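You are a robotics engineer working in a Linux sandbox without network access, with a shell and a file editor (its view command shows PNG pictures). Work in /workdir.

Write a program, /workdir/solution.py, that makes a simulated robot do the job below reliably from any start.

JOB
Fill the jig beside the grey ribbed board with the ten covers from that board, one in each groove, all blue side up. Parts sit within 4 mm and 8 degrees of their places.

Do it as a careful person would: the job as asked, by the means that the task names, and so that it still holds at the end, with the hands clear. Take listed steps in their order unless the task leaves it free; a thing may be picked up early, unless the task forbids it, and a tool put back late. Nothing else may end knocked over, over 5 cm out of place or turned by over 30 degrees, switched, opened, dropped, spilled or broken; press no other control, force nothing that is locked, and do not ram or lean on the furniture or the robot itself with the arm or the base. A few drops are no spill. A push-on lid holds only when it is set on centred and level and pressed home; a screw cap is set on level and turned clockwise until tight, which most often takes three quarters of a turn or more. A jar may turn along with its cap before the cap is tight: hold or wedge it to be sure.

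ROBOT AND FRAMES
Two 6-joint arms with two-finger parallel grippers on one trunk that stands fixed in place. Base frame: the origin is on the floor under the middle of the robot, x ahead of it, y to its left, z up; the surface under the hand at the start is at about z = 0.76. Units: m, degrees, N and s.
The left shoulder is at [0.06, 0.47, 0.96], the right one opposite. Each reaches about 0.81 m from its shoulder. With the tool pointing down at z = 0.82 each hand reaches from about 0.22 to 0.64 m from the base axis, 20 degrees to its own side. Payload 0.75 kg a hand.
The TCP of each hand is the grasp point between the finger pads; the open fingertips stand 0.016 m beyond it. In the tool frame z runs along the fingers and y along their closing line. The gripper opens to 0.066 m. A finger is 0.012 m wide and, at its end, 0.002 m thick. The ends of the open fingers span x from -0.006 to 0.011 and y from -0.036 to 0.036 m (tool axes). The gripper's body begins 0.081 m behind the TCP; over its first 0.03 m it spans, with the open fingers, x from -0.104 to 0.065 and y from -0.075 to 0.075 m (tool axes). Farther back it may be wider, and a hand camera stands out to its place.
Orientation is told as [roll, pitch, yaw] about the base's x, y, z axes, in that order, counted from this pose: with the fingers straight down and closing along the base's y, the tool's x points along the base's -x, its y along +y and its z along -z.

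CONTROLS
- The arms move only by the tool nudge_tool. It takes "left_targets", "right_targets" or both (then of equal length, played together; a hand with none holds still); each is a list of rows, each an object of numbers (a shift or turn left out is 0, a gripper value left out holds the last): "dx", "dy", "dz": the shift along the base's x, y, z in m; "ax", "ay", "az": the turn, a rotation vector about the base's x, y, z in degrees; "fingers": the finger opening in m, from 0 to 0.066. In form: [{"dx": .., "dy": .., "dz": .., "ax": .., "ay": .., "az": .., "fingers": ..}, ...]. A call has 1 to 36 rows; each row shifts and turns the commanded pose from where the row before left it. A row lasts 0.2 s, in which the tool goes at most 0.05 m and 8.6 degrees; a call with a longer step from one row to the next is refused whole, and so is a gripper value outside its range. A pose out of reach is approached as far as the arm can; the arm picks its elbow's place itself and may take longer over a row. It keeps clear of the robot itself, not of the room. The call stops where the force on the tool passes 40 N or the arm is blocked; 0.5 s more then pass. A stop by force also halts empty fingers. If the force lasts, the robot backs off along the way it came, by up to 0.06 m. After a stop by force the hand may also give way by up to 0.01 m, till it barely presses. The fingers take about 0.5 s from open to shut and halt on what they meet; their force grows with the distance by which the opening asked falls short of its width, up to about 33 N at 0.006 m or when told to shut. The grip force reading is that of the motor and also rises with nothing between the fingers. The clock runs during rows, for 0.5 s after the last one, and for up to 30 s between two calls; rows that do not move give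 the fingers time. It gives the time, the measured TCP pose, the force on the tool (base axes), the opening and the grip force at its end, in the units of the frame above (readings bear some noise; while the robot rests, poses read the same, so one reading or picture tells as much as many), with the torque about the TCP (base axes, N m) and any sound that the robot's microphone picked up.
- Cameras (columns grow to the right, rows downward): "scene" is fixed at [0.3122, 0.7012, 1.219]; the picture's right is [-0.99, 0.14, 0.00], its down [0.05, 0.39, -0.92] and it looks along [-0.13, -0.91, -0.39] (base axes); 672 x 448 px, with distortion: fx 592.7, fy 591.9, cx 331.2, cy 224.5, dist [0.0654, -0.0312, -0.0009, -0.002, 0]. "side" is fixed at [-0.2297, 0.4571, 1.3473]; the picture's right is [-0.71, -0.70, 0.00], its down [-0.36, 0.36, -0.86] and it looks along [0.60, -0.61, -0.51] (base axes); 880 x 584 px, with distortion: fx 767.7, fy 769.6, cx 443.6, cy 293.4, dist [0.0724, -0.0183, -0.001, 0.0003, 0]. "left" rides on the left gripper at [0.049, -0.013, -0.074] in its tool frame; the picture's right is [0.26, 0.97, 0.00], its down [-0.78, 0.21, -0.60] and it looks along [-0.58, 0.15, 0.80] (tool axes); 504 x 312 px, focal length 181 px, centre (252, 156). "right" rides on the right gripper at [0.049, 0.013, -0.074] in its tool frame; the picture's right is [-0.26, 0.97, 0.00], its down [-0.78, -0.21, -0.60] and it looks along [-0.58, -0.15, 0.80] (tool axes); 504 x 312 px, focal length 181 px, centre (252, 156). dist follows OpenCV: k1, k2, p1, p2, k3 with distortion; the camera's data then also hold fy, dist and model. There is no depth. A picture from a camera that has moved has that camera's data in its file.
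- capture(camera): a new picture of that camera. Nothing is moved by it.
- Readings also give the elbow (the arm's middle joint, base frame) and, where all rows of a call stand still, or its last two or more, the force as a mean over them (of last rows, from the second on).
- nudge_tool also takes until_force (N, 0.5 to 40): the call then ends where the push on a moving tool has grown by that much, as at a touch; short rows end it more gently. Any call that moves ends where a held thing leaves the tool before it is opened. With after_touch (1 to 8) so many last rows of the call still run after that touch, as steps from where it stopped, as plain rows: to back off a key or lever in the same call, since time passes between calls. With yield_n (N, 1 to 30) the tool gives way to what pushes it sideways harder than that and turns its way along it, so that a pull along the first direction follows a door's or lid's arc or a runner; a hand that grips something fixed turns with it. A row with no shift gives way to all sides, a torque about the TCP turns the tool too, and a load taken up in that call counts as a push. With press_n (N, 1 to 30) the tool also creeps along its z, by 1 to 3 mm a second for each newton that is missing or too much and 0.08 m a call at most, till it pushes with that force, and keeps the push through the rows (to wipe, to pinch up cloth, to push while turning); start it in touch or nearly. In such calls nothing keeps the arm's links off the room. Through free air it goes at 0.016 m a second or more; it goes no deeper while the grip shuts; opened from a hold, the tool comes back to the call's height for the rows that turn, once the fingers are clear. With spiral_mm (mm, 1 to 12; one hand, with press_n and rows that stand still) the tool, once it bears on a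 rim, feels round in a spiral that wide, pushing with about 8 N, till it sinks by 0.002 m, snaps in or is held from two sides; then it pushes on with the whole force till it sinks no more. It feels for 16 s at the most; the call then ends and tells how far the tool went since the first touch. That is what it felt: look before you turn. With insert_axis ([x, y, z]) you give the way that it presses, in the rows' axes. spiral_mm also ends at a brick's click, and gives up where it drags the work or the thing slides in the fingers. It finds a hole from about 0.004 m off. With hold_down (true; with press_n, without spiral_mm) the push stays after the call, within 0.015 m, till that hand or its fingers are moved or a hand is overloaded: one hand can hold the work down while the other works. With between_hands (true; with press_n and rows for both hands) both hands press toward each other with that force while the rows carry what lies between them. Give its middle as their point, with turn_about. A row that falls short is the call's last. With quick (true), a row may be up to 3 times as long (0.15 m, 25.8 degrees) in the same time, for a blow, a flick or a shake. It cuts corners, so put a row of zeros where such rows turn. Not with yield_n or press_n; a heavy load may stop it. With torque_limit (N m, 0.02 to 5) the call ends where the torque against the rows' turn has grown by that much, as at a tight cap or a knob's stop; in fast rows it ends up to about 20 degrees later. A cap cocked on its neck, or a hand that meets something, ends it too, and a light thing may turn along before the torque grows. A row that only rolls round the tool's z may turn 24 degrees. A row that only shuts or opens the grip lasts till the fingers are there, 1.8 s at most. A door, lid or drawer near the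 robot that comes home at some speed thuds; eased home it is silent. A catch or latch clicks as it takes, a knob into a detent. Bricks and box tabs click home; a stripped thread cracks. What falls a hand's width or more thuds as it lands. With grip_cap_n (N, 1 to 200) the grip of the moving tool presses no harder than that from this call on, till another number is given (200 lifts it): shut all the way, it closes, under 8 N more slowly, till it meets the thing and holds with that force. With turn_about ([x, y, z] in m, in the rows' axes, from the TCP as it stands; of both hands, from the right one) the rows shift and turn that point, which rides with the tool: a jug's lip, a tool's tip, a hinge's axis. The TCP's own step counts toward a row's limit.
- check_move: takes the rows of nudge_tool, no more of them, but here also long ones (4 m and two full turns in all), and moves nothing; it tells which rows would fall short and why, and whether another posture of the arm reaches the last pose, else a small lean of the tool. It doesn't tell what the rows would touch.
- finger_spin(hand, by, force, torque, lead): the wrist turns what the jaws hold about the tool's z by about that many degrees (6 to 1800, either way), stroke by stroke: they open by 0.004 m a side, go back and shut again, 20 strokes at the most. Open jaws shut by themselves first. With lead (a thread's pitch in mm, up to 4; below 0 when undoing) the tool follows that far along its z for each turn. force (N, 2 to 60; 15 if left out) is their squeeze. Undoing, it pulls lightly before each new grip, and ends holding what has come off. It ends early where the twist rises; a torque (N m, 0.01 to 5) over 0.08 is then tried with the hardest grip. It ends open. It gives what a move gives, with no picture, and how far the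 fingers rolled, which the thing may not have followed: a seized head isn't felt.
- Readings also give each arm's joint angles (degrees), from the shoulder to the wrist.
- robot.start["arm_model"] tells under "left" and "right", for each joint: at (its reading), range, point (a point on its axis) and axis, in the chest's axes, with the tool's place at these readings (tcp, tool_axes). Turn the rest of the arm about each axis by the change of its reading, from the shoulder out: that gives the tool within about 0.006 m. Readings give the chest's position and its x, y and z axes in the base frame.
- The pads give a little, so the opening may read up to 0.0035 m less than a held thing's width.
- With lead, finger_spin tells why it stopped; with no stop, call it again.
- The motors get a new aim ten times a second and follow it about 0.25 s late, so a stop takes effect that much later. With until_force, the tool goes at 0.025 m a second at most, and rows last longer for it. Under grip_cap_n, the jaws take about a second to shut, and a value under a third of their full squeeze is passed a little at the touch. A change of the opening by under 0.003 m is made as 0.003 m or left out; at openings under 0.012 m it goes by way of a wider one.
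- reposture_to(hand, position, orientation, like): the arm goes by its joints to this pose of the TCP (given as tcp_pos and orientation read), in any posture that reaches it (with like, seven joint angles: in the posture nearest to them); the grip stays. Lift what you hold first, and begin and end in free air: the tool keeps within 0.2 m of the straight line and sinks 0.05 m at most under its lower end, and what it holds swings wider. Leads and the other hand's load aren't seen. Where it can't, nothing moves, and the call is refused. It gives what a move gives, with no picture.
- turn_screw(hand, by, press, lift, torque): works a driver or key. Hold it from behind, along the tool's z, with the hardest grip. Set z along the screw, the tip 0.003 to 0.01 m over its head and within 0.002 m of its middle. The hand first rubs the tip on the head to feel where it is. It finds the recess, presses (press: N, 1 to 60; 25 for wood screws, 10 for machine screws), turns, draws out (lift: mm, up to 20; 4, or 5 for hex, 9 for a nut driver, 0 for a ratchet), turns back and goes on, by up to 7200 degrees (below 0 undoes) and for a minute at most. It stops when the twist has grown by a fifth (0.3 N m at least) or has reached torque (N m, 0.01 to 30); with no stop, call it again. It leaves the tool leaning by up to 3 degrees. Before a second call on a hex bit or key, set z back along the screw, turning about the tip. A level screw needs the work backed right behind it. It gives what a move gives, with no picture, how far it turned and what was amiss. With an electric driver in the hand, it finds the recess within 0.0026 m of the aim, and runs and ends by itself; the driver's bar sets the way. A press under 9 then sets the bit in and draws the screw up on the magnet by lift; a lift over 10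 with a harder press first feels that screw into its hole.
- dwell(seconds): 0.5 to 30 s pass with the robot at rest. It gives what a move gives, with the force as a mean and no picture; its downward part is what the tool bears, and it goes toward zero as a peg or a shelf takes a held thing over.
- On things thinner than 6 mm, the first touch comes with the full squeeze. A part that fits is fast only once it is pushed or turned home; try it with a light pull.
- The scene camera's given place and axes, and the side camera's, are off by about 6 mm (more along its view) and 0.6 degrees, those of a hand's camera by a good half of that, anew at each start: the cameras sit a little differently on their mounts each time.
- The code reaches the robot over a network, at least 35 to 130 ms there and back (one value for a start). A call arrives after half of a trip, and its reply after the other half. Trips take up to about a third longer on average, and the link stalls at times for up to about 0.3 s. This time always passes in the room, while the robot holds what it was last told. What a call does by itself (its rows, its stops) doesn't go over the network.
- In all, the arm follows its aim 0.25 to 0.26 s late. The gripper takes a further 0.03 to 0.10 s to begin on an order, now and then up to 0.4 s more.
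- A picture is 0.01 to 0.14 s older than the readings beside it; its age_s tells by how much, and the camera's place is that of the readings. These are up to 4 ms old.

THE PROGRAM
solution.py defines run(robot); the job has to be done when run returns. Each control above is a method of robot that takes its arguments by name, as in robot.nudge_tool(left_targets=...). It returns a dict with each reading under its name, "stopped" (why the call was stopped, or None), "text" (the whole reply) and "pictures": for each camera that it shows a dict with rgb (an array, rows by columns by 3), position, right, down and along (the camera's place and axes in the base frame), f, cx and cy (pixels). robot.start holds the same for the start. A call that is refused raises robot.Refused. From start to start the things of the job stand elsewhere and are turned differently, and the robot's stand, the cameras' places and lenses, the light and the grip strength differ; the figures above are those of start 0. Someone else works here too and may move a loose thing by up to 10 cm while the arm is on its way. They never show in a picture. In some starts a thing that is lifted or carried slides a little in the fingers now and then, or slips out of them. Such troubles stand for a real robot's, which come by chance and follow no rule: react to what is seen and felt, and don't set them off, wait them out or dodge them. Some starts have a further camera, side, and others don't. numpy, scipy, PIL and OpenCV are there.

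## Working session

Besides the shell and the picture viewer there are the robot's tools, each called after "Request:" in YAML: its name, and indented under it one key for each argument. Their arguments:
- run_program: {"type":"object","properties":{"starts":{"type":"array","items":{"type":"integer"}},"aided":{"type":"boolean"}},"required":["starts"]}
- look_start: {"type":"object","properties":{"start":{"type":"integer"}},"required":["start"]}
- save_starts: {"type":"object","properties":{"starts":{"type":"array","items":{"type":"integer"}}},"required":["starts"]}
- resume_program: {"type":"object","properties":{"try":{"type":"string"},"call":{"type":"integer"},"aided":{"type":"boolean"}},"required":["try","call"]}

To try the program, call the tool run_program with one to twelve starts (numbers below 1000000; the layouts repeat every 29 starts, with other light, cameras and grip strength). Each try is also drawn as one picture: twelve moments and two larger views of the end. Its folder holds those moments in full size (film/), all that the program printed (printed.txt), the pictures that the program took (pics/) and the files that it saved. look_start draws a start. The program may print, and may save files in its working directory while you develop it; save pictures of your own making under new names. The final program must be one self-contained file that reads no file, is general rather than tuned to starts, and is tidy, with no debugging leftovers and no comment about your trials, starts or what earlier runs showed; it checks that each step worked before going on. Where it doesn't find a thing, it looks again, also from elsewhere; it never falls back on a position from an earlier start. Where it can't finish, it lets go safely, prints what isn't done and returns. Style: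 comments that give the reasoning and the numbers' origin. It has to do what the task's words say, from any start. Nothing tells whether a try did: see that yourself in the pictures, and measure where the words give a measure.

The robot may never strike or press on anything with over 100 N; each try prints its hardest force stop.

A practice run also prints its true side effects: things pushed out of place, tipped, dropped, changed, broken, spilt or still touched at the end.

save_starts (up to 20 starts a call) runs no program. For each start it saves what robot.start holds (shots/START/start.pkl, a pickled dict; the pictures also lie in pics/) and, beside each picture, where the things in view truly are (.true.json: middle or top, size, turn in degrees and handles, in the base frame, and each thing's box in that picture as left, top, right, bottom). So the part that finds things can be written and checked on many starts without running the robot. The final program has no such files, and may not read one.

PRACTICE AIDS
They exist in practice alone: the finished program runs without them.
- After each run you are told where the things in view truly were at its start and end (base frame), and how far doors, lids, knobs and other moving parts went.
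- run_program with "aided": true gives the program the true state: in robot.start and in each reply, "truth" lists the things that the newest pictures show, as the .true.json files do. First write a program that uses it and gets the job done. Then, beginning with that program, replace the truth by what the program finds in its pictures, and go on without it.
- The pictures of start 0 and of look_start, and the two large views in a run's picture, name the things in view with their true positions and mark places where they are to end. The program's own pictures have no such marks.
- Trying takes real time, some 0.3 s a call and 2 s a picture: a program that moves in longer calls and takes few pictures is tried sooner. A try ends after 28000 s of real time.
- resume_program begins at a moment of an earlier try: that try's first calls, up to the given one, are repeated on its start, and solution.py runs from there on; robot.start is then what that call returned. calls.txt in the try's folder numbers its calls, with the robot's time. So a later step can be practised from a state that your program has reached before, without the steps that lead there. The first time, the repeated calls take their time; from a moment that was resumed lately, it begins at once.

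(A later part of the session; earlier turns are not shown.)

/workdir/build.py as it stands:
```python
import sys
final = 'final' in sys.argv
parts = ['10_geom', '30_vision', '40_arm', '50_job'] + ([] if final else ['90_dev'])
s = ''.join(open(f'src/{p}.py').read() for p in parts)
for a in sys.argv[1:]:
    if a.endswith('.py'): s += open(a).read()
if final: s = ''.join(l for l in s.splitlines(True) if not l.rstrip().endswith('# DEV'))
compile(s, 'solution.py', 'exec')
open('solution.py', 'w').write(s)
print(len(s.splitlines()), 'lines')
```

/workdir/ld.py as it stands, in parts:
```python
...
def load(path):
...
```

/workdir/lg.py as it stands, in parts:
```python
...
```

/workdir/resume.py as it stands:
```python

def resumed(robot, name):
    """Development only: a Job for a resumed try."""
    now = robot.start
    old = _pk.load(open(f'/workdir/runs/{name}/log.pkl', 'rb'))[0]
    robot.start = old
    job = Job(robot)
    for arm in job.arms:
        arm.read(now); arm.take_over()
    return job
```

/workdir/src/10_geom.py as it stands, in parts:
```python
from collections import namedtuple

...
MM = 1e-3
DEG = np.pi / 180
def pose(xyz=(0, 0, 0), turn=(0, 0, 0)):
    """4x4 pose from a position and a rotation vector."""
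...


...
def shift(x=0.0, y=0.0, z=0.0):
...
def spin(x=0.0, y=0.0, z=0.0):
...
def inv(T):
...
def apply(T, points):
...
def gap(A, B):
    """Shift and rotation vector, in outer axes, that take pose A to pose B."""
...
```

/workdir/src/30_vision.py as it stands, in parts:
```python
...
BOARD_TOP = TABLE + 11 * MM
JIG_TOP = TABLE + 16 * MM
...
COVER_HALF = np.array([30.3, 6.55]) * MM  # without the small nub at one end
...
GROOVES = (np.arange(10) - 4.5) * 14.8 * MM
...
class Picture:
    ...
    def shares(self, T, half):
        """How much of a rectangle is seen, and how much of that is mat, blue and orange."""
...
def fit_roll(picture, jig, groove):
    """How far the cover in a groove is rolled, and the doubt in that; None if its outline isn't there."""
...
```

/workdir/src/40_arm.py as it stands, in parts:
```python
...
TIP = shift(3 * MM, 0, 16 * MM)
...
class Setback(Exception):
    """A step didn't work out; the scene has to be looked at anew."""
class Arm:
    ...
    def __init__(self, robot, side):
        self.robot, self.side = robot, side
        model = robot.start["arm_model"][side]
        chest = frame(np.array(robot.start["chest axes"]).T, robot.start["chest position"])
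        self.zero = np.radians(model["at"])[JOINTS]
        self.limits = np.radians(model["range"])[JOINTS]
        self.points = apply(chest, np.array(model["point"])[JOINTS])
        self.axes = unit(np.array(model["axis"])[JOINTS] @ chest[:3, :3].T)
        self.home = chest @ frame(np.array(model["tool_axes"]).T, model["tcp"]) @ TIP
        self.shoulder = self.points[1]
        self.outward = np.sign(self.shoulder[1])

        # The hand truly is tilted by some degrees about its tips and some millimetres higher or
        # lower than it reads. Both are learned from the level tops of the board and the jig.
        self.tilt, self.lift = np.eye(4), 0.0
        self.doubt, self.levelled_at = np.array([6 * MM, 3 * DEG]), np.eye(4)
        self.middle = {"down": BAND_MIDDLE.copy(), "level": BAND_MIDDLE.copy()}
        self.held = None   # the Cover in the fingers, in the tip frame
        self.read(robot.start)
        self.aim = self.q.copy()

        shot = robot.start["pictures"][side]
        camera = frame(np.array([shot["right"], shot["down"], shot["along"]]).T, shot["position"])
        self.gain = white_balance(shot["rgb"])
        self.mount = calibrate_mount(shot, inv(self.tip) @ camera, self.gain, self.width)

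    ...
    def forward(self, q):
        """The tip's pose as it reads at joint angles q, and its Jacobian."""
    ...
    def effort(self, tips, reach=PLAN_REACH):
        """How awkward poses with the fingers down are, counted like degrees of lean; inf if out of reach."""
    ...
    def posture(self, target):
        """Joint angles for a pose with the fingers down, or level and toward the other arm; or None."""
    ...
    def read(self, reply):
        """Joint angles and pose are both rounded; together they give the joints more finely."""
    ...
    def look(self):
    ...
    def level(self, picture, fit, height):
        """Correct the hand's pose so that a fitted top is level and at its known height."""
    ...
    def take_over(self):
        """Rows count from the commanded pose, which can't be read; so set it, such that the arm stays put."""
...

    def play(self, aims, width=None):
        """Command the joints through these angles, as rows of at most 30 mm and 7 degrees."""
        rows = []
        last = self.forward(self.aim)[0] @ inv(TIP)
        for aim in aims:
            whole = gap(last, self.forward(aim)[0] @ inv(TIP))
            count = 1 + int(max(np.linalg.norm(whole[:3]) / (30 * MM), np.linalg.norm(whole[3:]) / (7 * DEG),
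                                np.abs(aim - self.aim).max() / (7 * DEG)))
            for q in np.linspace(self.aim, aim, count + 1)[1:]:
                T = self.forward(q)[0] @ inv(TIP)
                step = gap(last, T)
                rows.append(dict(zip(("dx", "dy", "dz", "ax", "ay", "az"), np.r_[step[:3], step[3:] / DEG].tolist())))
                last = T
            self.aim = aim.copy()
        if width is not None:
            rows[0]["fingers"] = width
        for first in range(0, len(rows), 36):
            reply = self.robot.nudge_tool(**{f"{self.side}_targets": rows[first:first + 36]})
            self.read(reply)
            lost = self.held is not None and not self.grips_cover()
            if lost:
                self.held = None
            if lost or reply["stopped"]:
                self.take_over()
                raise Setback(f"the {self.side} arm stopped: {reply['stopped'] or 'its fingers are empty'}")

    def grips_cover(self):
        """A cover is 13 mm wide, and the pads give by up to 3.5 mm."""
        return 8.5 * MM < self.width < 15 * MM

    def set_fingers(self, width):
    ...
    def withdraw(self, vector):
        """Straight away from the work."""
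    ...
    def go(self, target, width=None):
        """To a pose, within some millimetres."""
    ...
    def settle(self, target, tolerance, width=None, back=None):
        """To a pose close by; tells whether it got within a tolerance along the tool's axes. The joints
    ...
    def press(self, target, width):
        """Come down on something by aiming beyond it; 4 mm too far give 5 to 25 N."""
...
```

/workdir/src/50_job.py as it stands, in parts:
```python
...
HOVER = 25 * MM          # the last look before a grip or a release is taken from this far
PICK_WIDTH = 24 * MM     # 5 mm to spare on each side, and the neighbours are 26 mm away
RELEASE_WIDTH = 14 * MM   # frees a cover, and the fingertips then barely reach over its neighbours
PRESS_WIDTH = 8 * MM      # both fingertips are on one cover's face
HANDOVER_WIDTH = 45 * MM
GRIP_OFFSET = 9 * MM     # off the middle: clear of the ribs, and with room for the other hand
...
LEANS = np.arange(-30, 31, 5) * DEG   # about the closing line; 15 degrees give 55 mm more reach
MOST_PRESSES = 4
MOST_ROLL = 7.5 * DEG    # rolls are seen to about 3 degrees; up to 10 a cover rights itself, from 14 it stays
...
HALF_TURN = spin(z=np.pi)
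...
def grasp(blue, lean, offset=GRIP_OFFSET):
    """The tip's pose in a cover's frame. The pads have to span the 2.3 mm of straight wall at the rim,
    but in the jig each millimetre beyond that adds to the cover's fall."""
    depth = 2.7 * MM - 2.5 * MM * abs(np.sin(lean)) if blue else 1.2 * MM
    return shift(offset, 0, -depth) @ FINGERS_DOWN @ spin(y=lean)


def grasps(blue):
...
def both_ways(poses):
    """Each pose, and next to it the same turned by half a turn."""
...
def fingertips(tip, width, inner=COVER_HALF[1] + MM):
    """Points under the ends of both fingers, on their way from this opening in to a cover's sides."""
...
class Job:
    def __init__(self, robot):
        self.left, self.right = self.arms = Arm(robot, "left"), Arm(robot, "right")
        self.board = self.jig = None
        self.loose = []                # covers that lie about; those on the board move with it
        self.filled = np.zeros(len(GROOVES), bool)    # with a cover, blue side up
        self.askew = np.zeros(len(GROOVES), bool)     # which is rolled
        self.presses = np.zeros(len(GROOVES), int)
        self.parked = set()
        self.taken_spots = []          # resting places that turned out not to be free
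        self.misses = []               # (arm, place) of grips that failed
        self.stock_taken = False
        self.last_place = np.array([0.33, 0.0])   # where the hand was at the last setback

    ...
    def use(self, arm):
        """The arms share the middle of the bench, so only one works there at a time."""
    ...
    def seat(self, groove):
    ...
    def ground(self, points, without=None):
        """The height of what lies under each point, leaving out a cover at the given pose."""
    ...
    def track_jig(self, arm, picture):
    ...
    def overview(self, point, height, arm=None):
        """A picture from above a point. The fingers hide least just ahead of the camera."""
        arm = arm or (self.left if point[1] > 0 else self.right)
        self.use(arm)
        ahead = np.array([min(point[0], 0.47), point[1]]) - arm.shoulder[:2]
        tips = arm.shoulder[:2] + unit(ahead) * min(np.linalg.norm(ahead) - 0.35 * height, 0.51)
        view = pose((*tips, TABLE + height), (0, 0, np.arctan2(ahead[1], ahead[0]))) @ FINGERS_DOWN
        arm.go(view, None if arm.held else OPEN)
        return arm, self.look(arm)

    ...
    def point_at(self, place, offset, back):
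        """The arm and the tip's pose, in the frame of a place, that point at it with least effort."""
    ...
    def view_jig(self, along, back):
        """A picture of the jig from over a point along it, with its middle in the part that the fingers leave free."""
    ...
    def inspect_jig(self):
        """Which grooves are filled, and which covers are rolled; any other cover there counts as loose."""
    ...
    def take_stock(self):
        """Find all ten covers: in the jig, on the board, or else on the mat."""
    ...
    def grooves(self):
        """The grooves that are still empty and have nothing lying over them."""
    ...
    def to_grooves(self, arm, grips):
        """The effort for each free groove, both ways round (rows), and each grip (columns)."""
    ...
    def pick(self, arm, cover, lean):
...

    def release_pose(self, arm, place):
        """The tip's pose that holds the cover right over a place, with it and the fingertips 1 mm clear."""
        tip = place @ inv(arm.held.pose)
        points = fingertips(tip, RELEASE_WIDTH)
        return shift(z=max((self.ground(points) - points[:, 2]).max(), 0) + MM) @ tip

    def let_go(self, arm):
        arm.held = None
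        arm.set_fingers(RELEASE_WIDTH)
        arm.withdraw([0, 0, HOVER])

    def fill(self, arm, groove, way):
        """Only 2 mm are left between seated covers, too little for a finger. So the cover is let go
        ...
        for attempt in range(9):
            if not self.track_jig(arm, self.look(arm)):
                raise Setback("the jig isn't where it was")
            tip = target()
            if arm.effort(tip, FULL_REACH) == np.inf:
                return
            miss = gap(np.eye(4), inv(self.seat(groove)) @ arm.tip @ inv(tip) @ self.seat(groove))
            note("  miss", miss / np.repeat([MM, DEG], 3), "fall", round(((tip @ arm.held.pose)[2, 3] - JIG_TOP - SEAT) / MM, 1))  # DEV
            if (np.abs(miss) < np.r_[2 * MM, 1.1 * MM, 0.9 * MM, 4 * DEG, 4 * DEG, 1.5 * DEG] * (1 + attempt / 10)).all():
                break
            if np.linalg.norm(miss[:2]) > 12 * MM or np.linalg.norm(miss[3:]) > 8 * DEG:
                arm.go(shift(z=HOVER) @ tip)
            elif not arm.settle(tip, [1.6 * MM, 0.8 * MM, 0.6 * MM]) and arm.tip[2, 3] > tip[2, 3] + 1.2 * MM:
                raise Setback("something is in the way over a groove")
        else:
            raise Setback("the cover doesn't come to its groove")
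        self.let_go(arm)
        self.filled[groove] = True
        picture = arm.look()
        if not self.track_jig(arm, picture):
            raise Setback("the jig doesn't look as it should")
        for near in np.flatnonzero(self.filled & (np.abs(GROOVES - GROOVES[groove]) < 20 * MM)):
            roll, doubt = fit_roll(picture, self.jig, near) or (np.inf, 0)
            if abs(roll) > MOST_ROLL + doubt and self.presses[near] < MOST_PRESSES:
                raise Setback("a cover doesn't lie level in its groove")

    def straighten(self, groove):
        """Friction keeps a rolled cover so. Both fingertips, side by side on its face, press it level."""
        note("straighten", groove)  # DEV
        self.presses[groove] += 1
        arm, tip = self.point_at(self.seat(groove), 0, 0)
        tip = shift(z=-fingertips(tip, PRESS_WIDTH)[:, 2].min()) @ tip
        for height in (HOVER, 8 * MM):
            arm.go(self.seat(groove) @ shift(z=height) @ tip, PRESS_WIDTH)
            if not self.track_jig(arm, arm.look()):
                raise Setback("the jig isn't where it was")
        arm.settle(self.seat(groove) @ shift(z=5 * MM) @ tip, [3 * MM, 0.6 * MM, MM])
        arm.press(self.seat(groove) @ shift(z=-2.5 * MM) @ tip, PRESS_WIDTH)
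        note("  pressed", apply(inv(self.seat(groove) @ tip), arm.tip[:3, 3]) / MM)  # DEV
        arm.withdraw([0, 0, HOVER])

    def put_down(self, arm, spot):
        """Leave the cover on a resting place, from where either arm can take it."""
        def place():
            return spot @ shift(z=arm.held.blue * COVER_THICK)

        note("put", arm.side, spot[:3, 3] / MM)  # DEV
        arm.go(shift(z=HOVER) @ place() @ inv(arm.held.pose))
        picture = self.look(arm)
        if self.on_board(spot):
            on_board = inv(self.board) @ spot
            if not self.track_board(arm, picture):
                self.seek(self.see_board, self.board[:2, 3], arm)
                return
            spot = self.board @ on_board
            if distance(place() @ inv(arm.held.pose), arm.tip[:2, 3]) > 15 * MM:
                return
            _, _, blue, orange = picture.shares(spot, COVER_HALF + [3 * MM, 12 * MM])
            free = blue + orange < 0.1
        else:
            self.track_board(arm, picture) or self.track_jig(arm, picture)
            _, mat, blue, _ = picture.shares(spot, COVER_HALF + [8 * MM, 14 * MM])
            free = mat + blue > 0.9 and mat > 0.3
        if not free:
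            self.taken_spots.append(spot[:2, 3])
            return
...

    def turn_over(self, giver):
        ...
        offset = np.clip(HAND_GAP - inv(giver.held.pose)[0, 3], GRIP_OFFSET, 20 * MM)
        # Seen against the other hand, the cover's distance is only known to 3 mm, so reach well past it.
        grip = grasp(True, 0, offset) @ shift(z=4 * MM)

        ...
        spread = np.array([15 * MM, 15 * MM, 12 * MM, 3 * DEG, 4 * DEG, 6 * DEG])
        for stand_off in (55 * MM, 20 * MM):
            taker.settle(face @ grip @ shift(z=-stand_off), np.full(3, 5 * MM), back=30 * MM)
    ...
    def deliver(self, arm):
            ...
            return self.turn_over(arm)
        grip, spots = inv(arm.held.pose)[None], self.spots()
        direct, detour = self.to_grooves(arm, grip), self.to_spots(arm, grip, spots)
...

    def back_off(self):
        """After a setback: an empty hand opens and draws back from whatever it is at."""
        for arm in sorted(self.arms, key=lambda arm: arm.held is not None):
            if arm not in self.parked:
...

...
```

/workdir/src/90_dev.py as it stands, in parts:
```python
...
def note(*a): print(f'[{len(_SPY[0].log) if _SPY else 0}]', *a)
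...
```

```bash
cd /workdir && cp -r src src_019 && cat > ed.py <<'E'
"""ed(file, old, new): exact, unique replacement"""
def ed(f,a,b):
    p=f'/workdir/src/{f}.py';s=open(p).read();assert s.count(a)==1,(s.count(a),a[:80]);open(p,'w').write(s.replace(a,b))
def edf(f,start,end,new):
    """replace from the line with start up to (not including) the line with end"""
    p=f'/workdir/src/{f}.py';s=open(p).read();assert s.count(start)==1,(s.count(start),start);i=s.index(start);j=s.index(end,i+len(start));open(p,'w').write(s[:i]+new+s[j:])
E
python3 - <<'E'
from ed import *
edf('40_arm','    def play(self, aims','    def grips_cover','''    def rows_to(self, aim):
        """Rows of at most 30 mm and 7 degrees that command the joints evenly to these angles."""
        for count in itertools.count(1 + int(np.abs(aim - self.aim).max() / (7 * DEG))):
            poses = [self.forward(q)[0] @ inv(TIP) for q in np.linspace(self.aim, aim, count + 1)]
            steps = np.array([gap(a, b) for a, b in zip(poses, poses[1:])]) / np.repeat([1, DEG], 3)
            if (np.linalg.norm(steps.reshape(-1, 2, 3), axis=-1) < [30 * MM, 7]).all():
                self.aim = aim.copy()
                return [dict(zip(("dx", "dy", "dz", "ax", "ay", "az"), step)) for step in steps.tolist()]

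    def play(self, aims, width=None):
        """Command the joints through these angles. Whatever cuts that short is a setback."""
        rows = [row for aim in aims for row in self.rows_to(aim)]
        if width is not None:
            rows[0]["fingers"] = width
        for first in range(0, len(rows), 36):
            try:
                reply = self.robot.nudge_tool(**{f"{self.side}_targets": rows[first:first + 36]})
            except self.robot.Refused as refusal:
                raise Setback(f"a move of the {self.side} arm was refused: {refusal}") from None
            self.read(reply)
            if self.held and not self.grips_cover():
                self.held = None
                raise Setback(f"the {self.side} hand has lost its cover")
            if reply["stopped"] or "out of reach" in reply["text"]:
                raise Setback(f"the {self.side} arm fell short: {reply['stopped'] or 'out of reach'}")

''')
ed('10_geom','from collections import namedtuple','import itertools\nfrom collections import namedtuple')
ed('50_job','RELEASE_WIDTH = 14 * MM   # frees a cover, and the fingertips then barely reach over its neighbours\nPRESS_WIDTH = 8 * MM      # both fingertips are on one cover\'s face\n',
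'''RELEASE_WIDTH = 15.5 * MM  # the least that is over 3 mm more than a grip; smaller changes aren't made directly
FINGER_ROOM = 2.7 * MM   # under the fingertips as they let go: the pads end 1 mm beyond what shows of them
COMB_WIDTH = 26 * MM     # takes in a cover that has ridden up to the crest between two grooves
PRESS_WIDTH = 8 * MM     # both fingertips are on one cover's face
''')
ed('50_job','depth = 2.7 * MM - 2.5','depth = 2.5 * MM - 2.5')
edf('50_job','    def release_pose','    def let_go','''    def release_pose(self, arm, place):
        """The tip's pose that holds the cover right over a place, with it and the fingertips just clear."""
        tip = place @ inv(arm.held.pose)
        points = fingertips(tip, RELEASE_WIDTH)
        return shift(z=max((self.ground(points) + FINGER_ROOM - points[:, 2]).max(), MM)) @ tip

''')
ed('50_job','np.r_[2 * MM, 1.1 * MM, 0.9 * MM,','np.r_[2 * MM, 1.1 * MM, 0.8 * MM,')
edf('50_job','        for near in np.flatnonzero(self.filled & (np.abs','    def straighten','''        for near in np.flatnonzero(self.filled & (np.abs(GROOVES - GROOVES[groove]) < 20 * MM)):
            if near == groove or picture.shares(self.seat(near), COVER_HALF)[0] > 0.7:
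                roll, doubt = fit_roll(picture, self.jig, near) or (np.inf, 0)
                if abs(roll) > MOST_ROLL + 1.5 * doubt and self.presses[near] < MOST_PRESSES:
                    raise Setback("a cover may not lie level in its groove")

''')
edf('50_job','    def straighten','    def put_down','''    def straighten(self, groove):
        """Friction keeps a rolled cover so. The fingers close just above its neighbours, which pushes its
        raised edge back into the groove; then both fingertips, side by side on its face, press it level."""
        note("straighten", groove)  # DEV
        self.presses[groove] += 1
        arm, tip = self.point_at(self.seat(groove), 0, 0)
        tip = shift(z=-fingertips(tip, PRESS_WIDTH)[:, 2].min()) @ tip
        for height in (HOVER, 10 * MM):
            arm.go(self.seat(groove) @ shift(z=height) @ tip, COMB_WIDTH)
            if not self.track_jig(arm, arm.look()):
                raise Setback("the jig isn't where it was")
        arm.settle(self.seat(groove) @ shift(z=2 * MM) @ tip, [3 * MM, 0.8 * MM, 0.5 * MM])
        arm.set_fingers(COMB_WIDTH / 2)
        note("  combed", arm.width, apply(inv(self.seat(groove) @ tip), arm.tip[:3, 3]) / MM)  # DEV
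        arm.look()  # DEV
        arm.settle(self.seat(groove) @ shift(z=6 * MM) @ tip, [3 * MM, 0.6 * MM, MM], PRESS_WIDTH)
        arm.press(self.seat(groove) @ shift(z=-2 * MM) @ tip, PRESS_WIDTH)
        note("  pressed", apply(inv(self.seat(groove) @ tip), arm.tip[:3, 3]) / MM)  # DEV
        arm.withdraw([0, 0, HOVER])

''')
ed('50_job','''        # Seen against the other hand, the cover's distance is only known to 3 mm, so reach well past it.
        grip = grasp(True, 0, offset) @ shift(z=4 * MM)''','''        # Seen against the other hand, the cover's distance is only known to 5 mm, so reach well past it.
        grip = grasp(True, 0, offset) @ shift(z=7.5 * MM)''')
ed('50_job','for stand_off in (55 * MM, 20 * MM):','for stand_off in (60 * MM, 25 * MM):')
ed('50_job','''        grip, spots = inv(arm.held.pose)[None], self.spots()''','''        self.use(arm)
        grip, spots = inv(arm.held.pose)[None], self.spots()''')
ed('50_job','''        """After a setback: an empty hand opens and draws back from whatever it is at."""
''','''        """After a setback: the commands are set anew, and the hands draw back from whatever they are at."""
        reply = self.robot.dwell(seconds=0.5)
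        for arm in self.arms:
            arm.read(reply)
            arm.take_over()
''')
ed('50_job','''        self.robot, self.side = robot, side''' if 0 else '''        self.left, self.right = self.arms =''','''        self.robot = robot
        self.left, self.right = self.arms =''')
E
cat > x5.py <<'E'
import os
def _run(robot):
    case = {0: None}
    t = round(robot.start['t'])
    name, jig, board = CASE
    job = resumed(robot, name)
    job.board = pose((*board[:2], BOARD_TOP), (0, 0, board[2] * DEG))
    job.jig = pose((*jig[:2], JIG_TOP), (0, 0, jig[2] * DEG))
    job.back_off()
    job.inspect_jig()
    for _ in range(3):
        if not job.askew.any(): break
        job.straighten(np.flatnonzero(job.askew)[0])
        job.inspect_jig()
E
for a in "019_start9 102" "019_start7 49" "019_start2 42"; do set -- $a; grep . runs/$1/printed.txt | awk -F'[][]' -v n=$2 '($2<=n)' | grep "  board\|  jig" | tac | awk '!s[$2]++' ; python3 tr.py $1 | awk -v n=$2 '$1<=n+3' | tail -4; python3 lg.py $1 $(($2-1)) $2 | cut -c1-150; done; sed -n 100,106p runs/019_start9/calls.txt | cut -c1-100
```

```text
[100]   jig [ 385.9 -205.6  776. ] 7.5
[89]   board [359.3  44.1 771. ] 94.7
65 nudge_tool groove 7 (-1.4, 0.2, 8.0, -176.0, 0)
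82 nudge_tool groove 6 (0.5, -0.2, 8.0, -176.0, 0)
101 nudge_tool groove 6 (0.9, 4.8, 9.0, -176.0, 36)
101 nudge_tool groove 5 (-0.5, -0.3, 8.0, -176.0, 0)
101 nudge_tool right 3 f 0.014 t 273.9 [0.3699, -0.2139, 0.7941] [3.0, 17.0, -171.6] w 0.0141 0.1 F [1.0, 1.0, -0.7] None 
102 nudge_tool right 4 f None t 275.3 [0.3682, -0.2152, 0.8203] [2.8, 16.8, -171.5] w 0.0141 0.0 F [-1.4, -1.6, -4.2] None 
[47]   jig [ 350.5 -122.9  776. ] -13.5
[34]   board [341.1  67.7 771. ] 88.6
29 nudge_tool groove 0 (-1.7, -0.8, 8.0, 166.0, 0)
46 nudge_tool groove 1 (-0.5, 0.1, 10.0, 166.0, 2)
48 nudge_tool groove 0 (-1.3, -2.8, 9.0, 166.0, 20)
48 nudge_tool groove 1 (-0.5, 0.1, 8.0, 166.0, 0)
48 nudge_tool right 3 f 0.014 t 132.4 [0.3266, -0.17, 0.7945] [-0.8, 3.8, 166.0] w 0.0137 0.0 F [0.8, 1.9, 0.9] None 
49 nudge_tool right 4 f None t 133.9 [0.3248, -0.1711, 0.8154] [-0.4, 3.3, 165.9] w 0.0137 0.1 F [-0.6, -0.7, -5.3] None 
[40]   jig [ 380.8 -116.3  776. ] 62.7
[31]   board [329.3  61.9 771. ] 81.8
38 nudge_tool groove 9 (-0.6, 0.5, 8.0, 61.0, 0)
41 nudge_tool groove 8 (0.0, -0.3, 8.0, -119.0, 1)
41 nudge_tool groove 9 (-1.2, 3.6, 9.0, 61.0, 27)
42 nudge_tool groove 8 (0.0, -0.3, 8.0, -119.0, 0)
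41 nudge_tool right 3 f 0.014 t 94.9 [0.3394, -0.0823, 0.7947] [-3.2, -1.2, 62.3] w 0.0139 0.0 F [-0.5, 0.5, -0.2] None 
42 nudge_tool right 4 f None t 96.3 [0.3382, -0.0843, 0.8164] [-3.2, -0.8, 62.3] w 0.0139 0.1 F [-0.2, -1.1, -4.4] None 
100 271.9 s capture
101 273.9 s nudge_tool
102 275.3 s nudge_tool
103 275.4 s capture
104 276.9 s nudge_tool
105 278.3 s nudge_tool
106 282.9 s nudge_tool
```

```bash
cd /workdir && cat > x5.py <<'E'
CASES = [('019_start9', (.3859, -.2056, 7.5), (.3593, .0441, 94.7)), ('019_start7', (.3505, -.1229, -13.5), (.3411, .0677, 88.6)), ('019_start2', (.3808, -.1163, 62.7), (.3293, .0619, 81.8))]
def _run(robot):
    p = np.array(robot.start['right_tcp_pos'][:2])
    name, jig, board = CASES[np.linalg.norm(np.array([(.3682, -.2152), (.3248, -.1711), (.3382, -.0843)]) - p, axis=1).argmin()]
    job = resumed(robot, name)
    job.board = pose((*board[:2], BOARD_TOP), (0, 0, board[2] * DEG))
    job.jig = pose((*jig[:2], JIG_TOP), (0, 0, jig[2] * DEG))
    job.back_off()
    job.inspect_jig()
    note(' loose', [(c.blue, apply(inv(job.jig), c.pose[:3, 3]) / MM) for c in job.loose])
    if name == '019_start9' and not job.askew.any(): job.askew[6] = True
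    for _ in range(3):
        if not job.askew.any(): break
        job.straighten(np.flatnonzero(job.askew)[0])
        job.inspect_jig()
E
python3 build.py resume.py x5.py
```

```text
1472 lines
```

Request:
resume_program:
  try: "019_start9"
  call: 102
  aided: true

```text
start 9: the program ran to its end; ended at 341 s after 31 calls; force stops 0; side effects: none; picture: runs/020_start9/film.png
truly, at the start (base frame, m): grooved jig number eight middle [0.382, -0.2, 0.768], turned -176.0 degrees; moulded cover middle [0.286, 0.09, 0.773], turned -87.0 degrees; moulded cover middle [0.285, 0.015, 0.773], turned -86.0 degrees; moulded cover middle [0.325, 0.09, 0.773], turned -93.0 degrees; moulded cover middle [0.324, 0.013, 0.773], turned -89.0 degrees; moulded cover middle [0.364, 0.091, 0.773], turned -89.0 degrees; moulded cover middle [0.363, 0.012, 0.773], turned -86.0 degrees; moulded cover middle [0.403, 0.091, 0.773], turned -92.0 degrees; moulded cover middle [0.402, 0.012, 0.773], turned -84.0 degrees; moulded cover middle [0.442, 0.088, 0.773], turned -97.0 degrees; moulded cover middle [0.441, 0.011, 0.773], turned -96.0 degrees; press lever middle [0.609, -0.27, 1.078], turned to -0.0 degrees (shut 0.0, open 80.0); press ram middle [0.62, -0.23, 0.875], slid to 0.0 (shut 0.0, open 0.028); roller wheel middle [0.51, -0.05, 0.775], turned to 0.4 degrees (shut 0.0, open 360.0); ribbed board middle [0.363, 0.052, 0.765], turned -91.0 degrees; hand roller middle [0.51, 0.012, 0.772], turned -90.0 degrees
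truly, at the end (base frame, m): grooved jig number eight middle [0.382, -0.2, 0.768], turned -176.0 degrees; moulded cover middle [0.386, -0.237, 0.776], turned -176.0 degrees; moulded cover middle [0.385, -0.267, 0.776], turned -176.0 degrees; moulded cover middle [0.383, -0.222, 0.776], turned -177.0 degrees; moulded cover middle [0.324, 0.013, 0.773], turned -89.0 degrees; moulded cover middle [0.364, 0.091, 0.773], turned -89.0 degrees; moulded cover middle [0.384, -0.252, 0.776], turned -176.0 degrees; moulded cover middle [0.403, 0.091, 0.773], turned -92.0 degrees; moulded cover middle [0.383, -0.207, 0.776], turned -176.0 degrees; moulded cover middle [0.442, 0.088, 0.773], turned -97.0 degrees; moulded cover middle [0.441, 0.011, 0.773], turned -95.0 degrees; roller wheel middle [0.51, -0.05, 0.775], turned to 0.4 degrees (shut 0.0, open 360.0); ribbed board middle [0.363, 0.052, 0.765], turned -91.0 degrees; hand roller middle [0.51, 0.012, 0.772], turned -90.0 degrees; press ram middle [0.62, -0.23, 0.875], slid to 0.0 (shut 0.0, open 0.028); plastic cover middle [0.499, 0.394, 0.776], turned -94.0 degrees
truly, parts that move: press lever turns from 0 (shut) to 80 (open) degrees: -0 at the start, -0 to -0 on the way, -0 at the end; press ram slides from 0 (shut) to 28 (open) mm: 0 at the start, 0 to 0 on the way, 0 at the end; roller wheel turns from 0 (shut) to 360 (open) degrees: 0.4 at the start, 0.4 to 0.4 on the way, 0.4 at the end; clear key slides from 0 (shut) to 2 (open) mm: -0 at the start, -0 to -0 on the way, -0 at the end; plus-one key slides from 0 (shut) to 2 (open) mm: -0 at the start, -0 to -0 on the way, -0 at the end
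```

```bash
cd /workdir && grep . runs/020_start9/printed.txt | grep -v "band\|  level\|settle\|picture" | cut -c1-170; python3 - <<'E'
import pickle,numpy as np
st,log=pickle.load(open('runs/020_start9/log.pkl','rb'));last=None
for i,(n,kw,r) in enumerate(log):
    T=[(t['centre'],t['tilt']) for t in r.get('truth') or [] if 'moulded' in t['name'] and t['centre'][1]<-.1]
    T=sorted(T,key=lambda t:t[0][1])
    if T and T!=last: print(i+1,n,[(round(c[1]*1e3,1),round(c[2]*1e3),t) for c,t in T]);last=T
E
```

```text
[12]   jig [ 383.1 -203.4  776. ] 8.5
[12]     roll 0 [-0.4 -0.1  0.  -1.   0.2  0.1] 3.1 55 0.95
[12]     roll 1 [-0.2 -0.1  0.1  1.9  0.2  0. ] 3.1 54 0.93
[12]     roll 2 [ 1.7  0.   0.   4.8  0.1 -0. ] 3.2 34 0.59
[12]     roll 3 [ -0.6   0.    0.  -39.5   0.    0.1] 2.8 51 0.88
[12]     roll 4 [1.3 0.  0.  4.5 0.  0.3] 3.2 57 0.98
[12]     cover True [ 387.8 -242.3  780.9] 9 26 0.9
[12]     cover True [ 437.8 -142.5  765. ] 92 0 0.0
[12]     cover False [ 375.6 -197.2  776. ] 8 3 0.09
[12]     cover False [ 404.5 -146.2  776. ] -82 27 0.47
[12]     cover False [ 349.3 -175.2  776.1] -81 24 0.43
[12]     cover False [ 410.6 -187.2  777.3] -82 23 0.5
[12]     cover False [ 366.6 -136.3  776. ] 9 19 0.33
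[14]   jig [ 386.6 -201.9  776. ] 8.6
[14]     roll 0 [-1.3  0.1 -0.1 -0.4 -0.1 -0.1] 1.8 36 1.0
[14]     roll 1 [-1.   0.1 -0.  -0.6 -0.1 -0. ] 2.1 39 1.0
[14]     roll 3 [ -0.9  -0.   -0.  -42.9   0.    0. ] 2.5 44 0.98
[14]     roll 4 [ 0.7  0.2 -0.   1.3  0.   0.3] 2.7 44 0.98
[14]  filled [1 1 0 1 1 0 0 0 0 0] askew [3] rolls [ -0.6   0.1   0.  -41.4   2.7   0.    0.    0.    0.    0. ]
[14]  loose [(True, array([ -4.9, -40.1,   4.9]))]
[14] straighten 3
[17]   jig [ 380.4 -204.5  776. ] 8.4
[19]   jig [ 379.9 -204.1  776. ] 8.4
[22]   combed 0.0128 [-0.3  0.  -1.9]
[25]   pressed [-0.6  1.   0.1]
[29]   jig [ 382.9 -203.2  776. ] 8.5
[29]     roll 0 [-1.3 -0.1  0.  -0.5  0.   0.1] 3.1 49 1.0
[29]     roll 1 [-1.1 -0.1  0.   2.6  0.1  0.1] 3.1 53 0.98
[29]     roll 2 [ 1.2 -0.1  0.   3.7  0.1  0.2] 3.1 53 0.95
[29]     roll 3 [ 0.4 -0.   0.   4.1  0.1 -0.2] 3.2 55 0.95
[29]     roll 4 [1.4 0.  0.  8.9 0.1 0.1] 3.2 58 1.0
[29]     cover False [ 407.9 -170.6  776. ] -82 23 0.43
[29]     cover False [ 349.5 -177.2  776. ] -81 23 0.43
[29]     cover False [ 375.3 -198.3  776. ] 10 3 0.09
[29]     cover False [ 379.3 -131.   776. ] 20 13 0.22
[31]   jig [ 386.1 -201.9  776. ] 8.5
[31]     roll 0 [-1.3  0.1 -0.  -0.4  0.1 -0. ] 1.8 35 1.0
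[31]     roll 1 [-0.9  0.1 -0.  -0.8  0.   0.1] 2.1 38 1.0
[31]     roll 2 [ 1.2  0.1 -0.1 -0.3 -0.1  0.1] 2.3 40 1.0
[31]     roll 3 [-0.5  0.1 -0.  -0.2 -0.2 -0.4] 2.5 45 1.0
[31]     roll 4 [ 0.9  0.2 -0.   1.7 -0.   0.3] 2.7 44 0.98
[31]  filled [1 1 1 1 1 0 0 0 0 0] askew [] rolls [-0.4  0.3  1.1  1.4  4.8  0.   0.   0.   0.   0. ]
cpu 3.432125081
1 reposture_to [(-267.0, 776, 0), (-252.0, 776, 0), (-237.0, 776, 0), (-227.0, 777, 36), (-207.0, 776, 0)]
22 nudge_tool [(-267.0, 776, 0), (-252.0, 776, 0), (-237.0, 776, 0), (-222.0, 776, 0), (-207.0, 776, 0)]
```

```bash
cd /workdir && cat > x6.py <<'E'
def _run(robot):
    job = Job(robot); rng = np.random.default_rng(int(abs(robot.start['left_tcp_pos'][0] + robot.start['right_tcp_pos'][1] * 3) * 1e5))
    for arm in job.arms: arm.take_over()
    job.take_stock()
    job.view_jig(0, .1)
    used = []
    def best(blue):
        o = []
        for c in job.loose:
            if c.blue != blue: continue
            for arm in job.arms:
                ways = both_ways([c.pose])
                e = arm.effort(ways[:, None] @ grasps(blue)) + job.to_grooves(arm, grasps(True)).min(0) + np.abs(LEANS) / DEG
                w, l = np.unravel_index(e.argmin(), e.shape)
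                o.append((e[w, l], arm, c, ways[w], LEANS[l]))
        o = [x for x in o if x[0] < np.inf]
        if not o: return None
        _, arm, c, c.pose, lean = min(o, key=lambda x: x[0]); return arm, c, lean
    for what in ('fill', 'fill', 'og', 'ox', 'drop', 'og', 'drop', 'ox'):
        try:
            ch = best(what in ('fill', 'drop'))
            if ch is None: continue
            arm = ch[0]; job.pick(*ch)
            e = job.to_grooves(arm, inv(arm.held.pose)[None])[:, 0]; G = job.grooves()
            if what == 'fill':
                job.fill(arm, G[e.argmin() // 2], e.argmin() % 2); continue
            ok = [i for i in range(len(e)) if e[i] < np.inf]
            far = [i for i in ok if all(abs(G[i // 2] - u) > 1 for u in used)]
            i = rng.choice(far or ok); g = G[i // 2]; used.append(g)
            def place(): return job.seat(g) @ (HALF_TURN if i % 2 else np.eye(4))
            off = {'og': shift(0, 0, 5 * MM), 'ox': shift(rng.uniform(-15, 15) * MM, 0, 9 * MM) @ spin(z=rng.uniform(-50, 50) * DEG),
                   'drop': shift(rng.uniform(-8, 8) * MM, rng.uniform(-7, 7) * MM, rng.uniform(25, 50) * MM) @ spin(z=rng.uniform(-10, 10) * DEG)}[what]
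            arm.go(shift(z=HOVER) @ place() @ inv(arm.held.pose))
            job.track_jig(arm, job.look(arm))
            if arm.posture(place() @ off @ inv(arm.held.pose)) is None: off = shift(*off[:3, 3])
            arm.go(place() @ off @ inv(arm.held.pose))
            note('inject', what, g)
            arm.held = None; arm.set_fingers(PICK_WIDTH)
            arm.go(shift(z=HOVER) @ place() @ grasp(False, ch[2]))
            job.track_jig(arm, arm.look())
            job.view_jig(0, .1)
        except Setback as s:
            print('Setback', s)
            for a in job.arms: a.held = None
            job.back_off()
    for end in (-1, 1): job.view_jig(end * 40 * MM, .04)
    job.overview(job.jig[:2, 3], .2)
E
python3 build.py x6.py
```

```text
1494 lines
```

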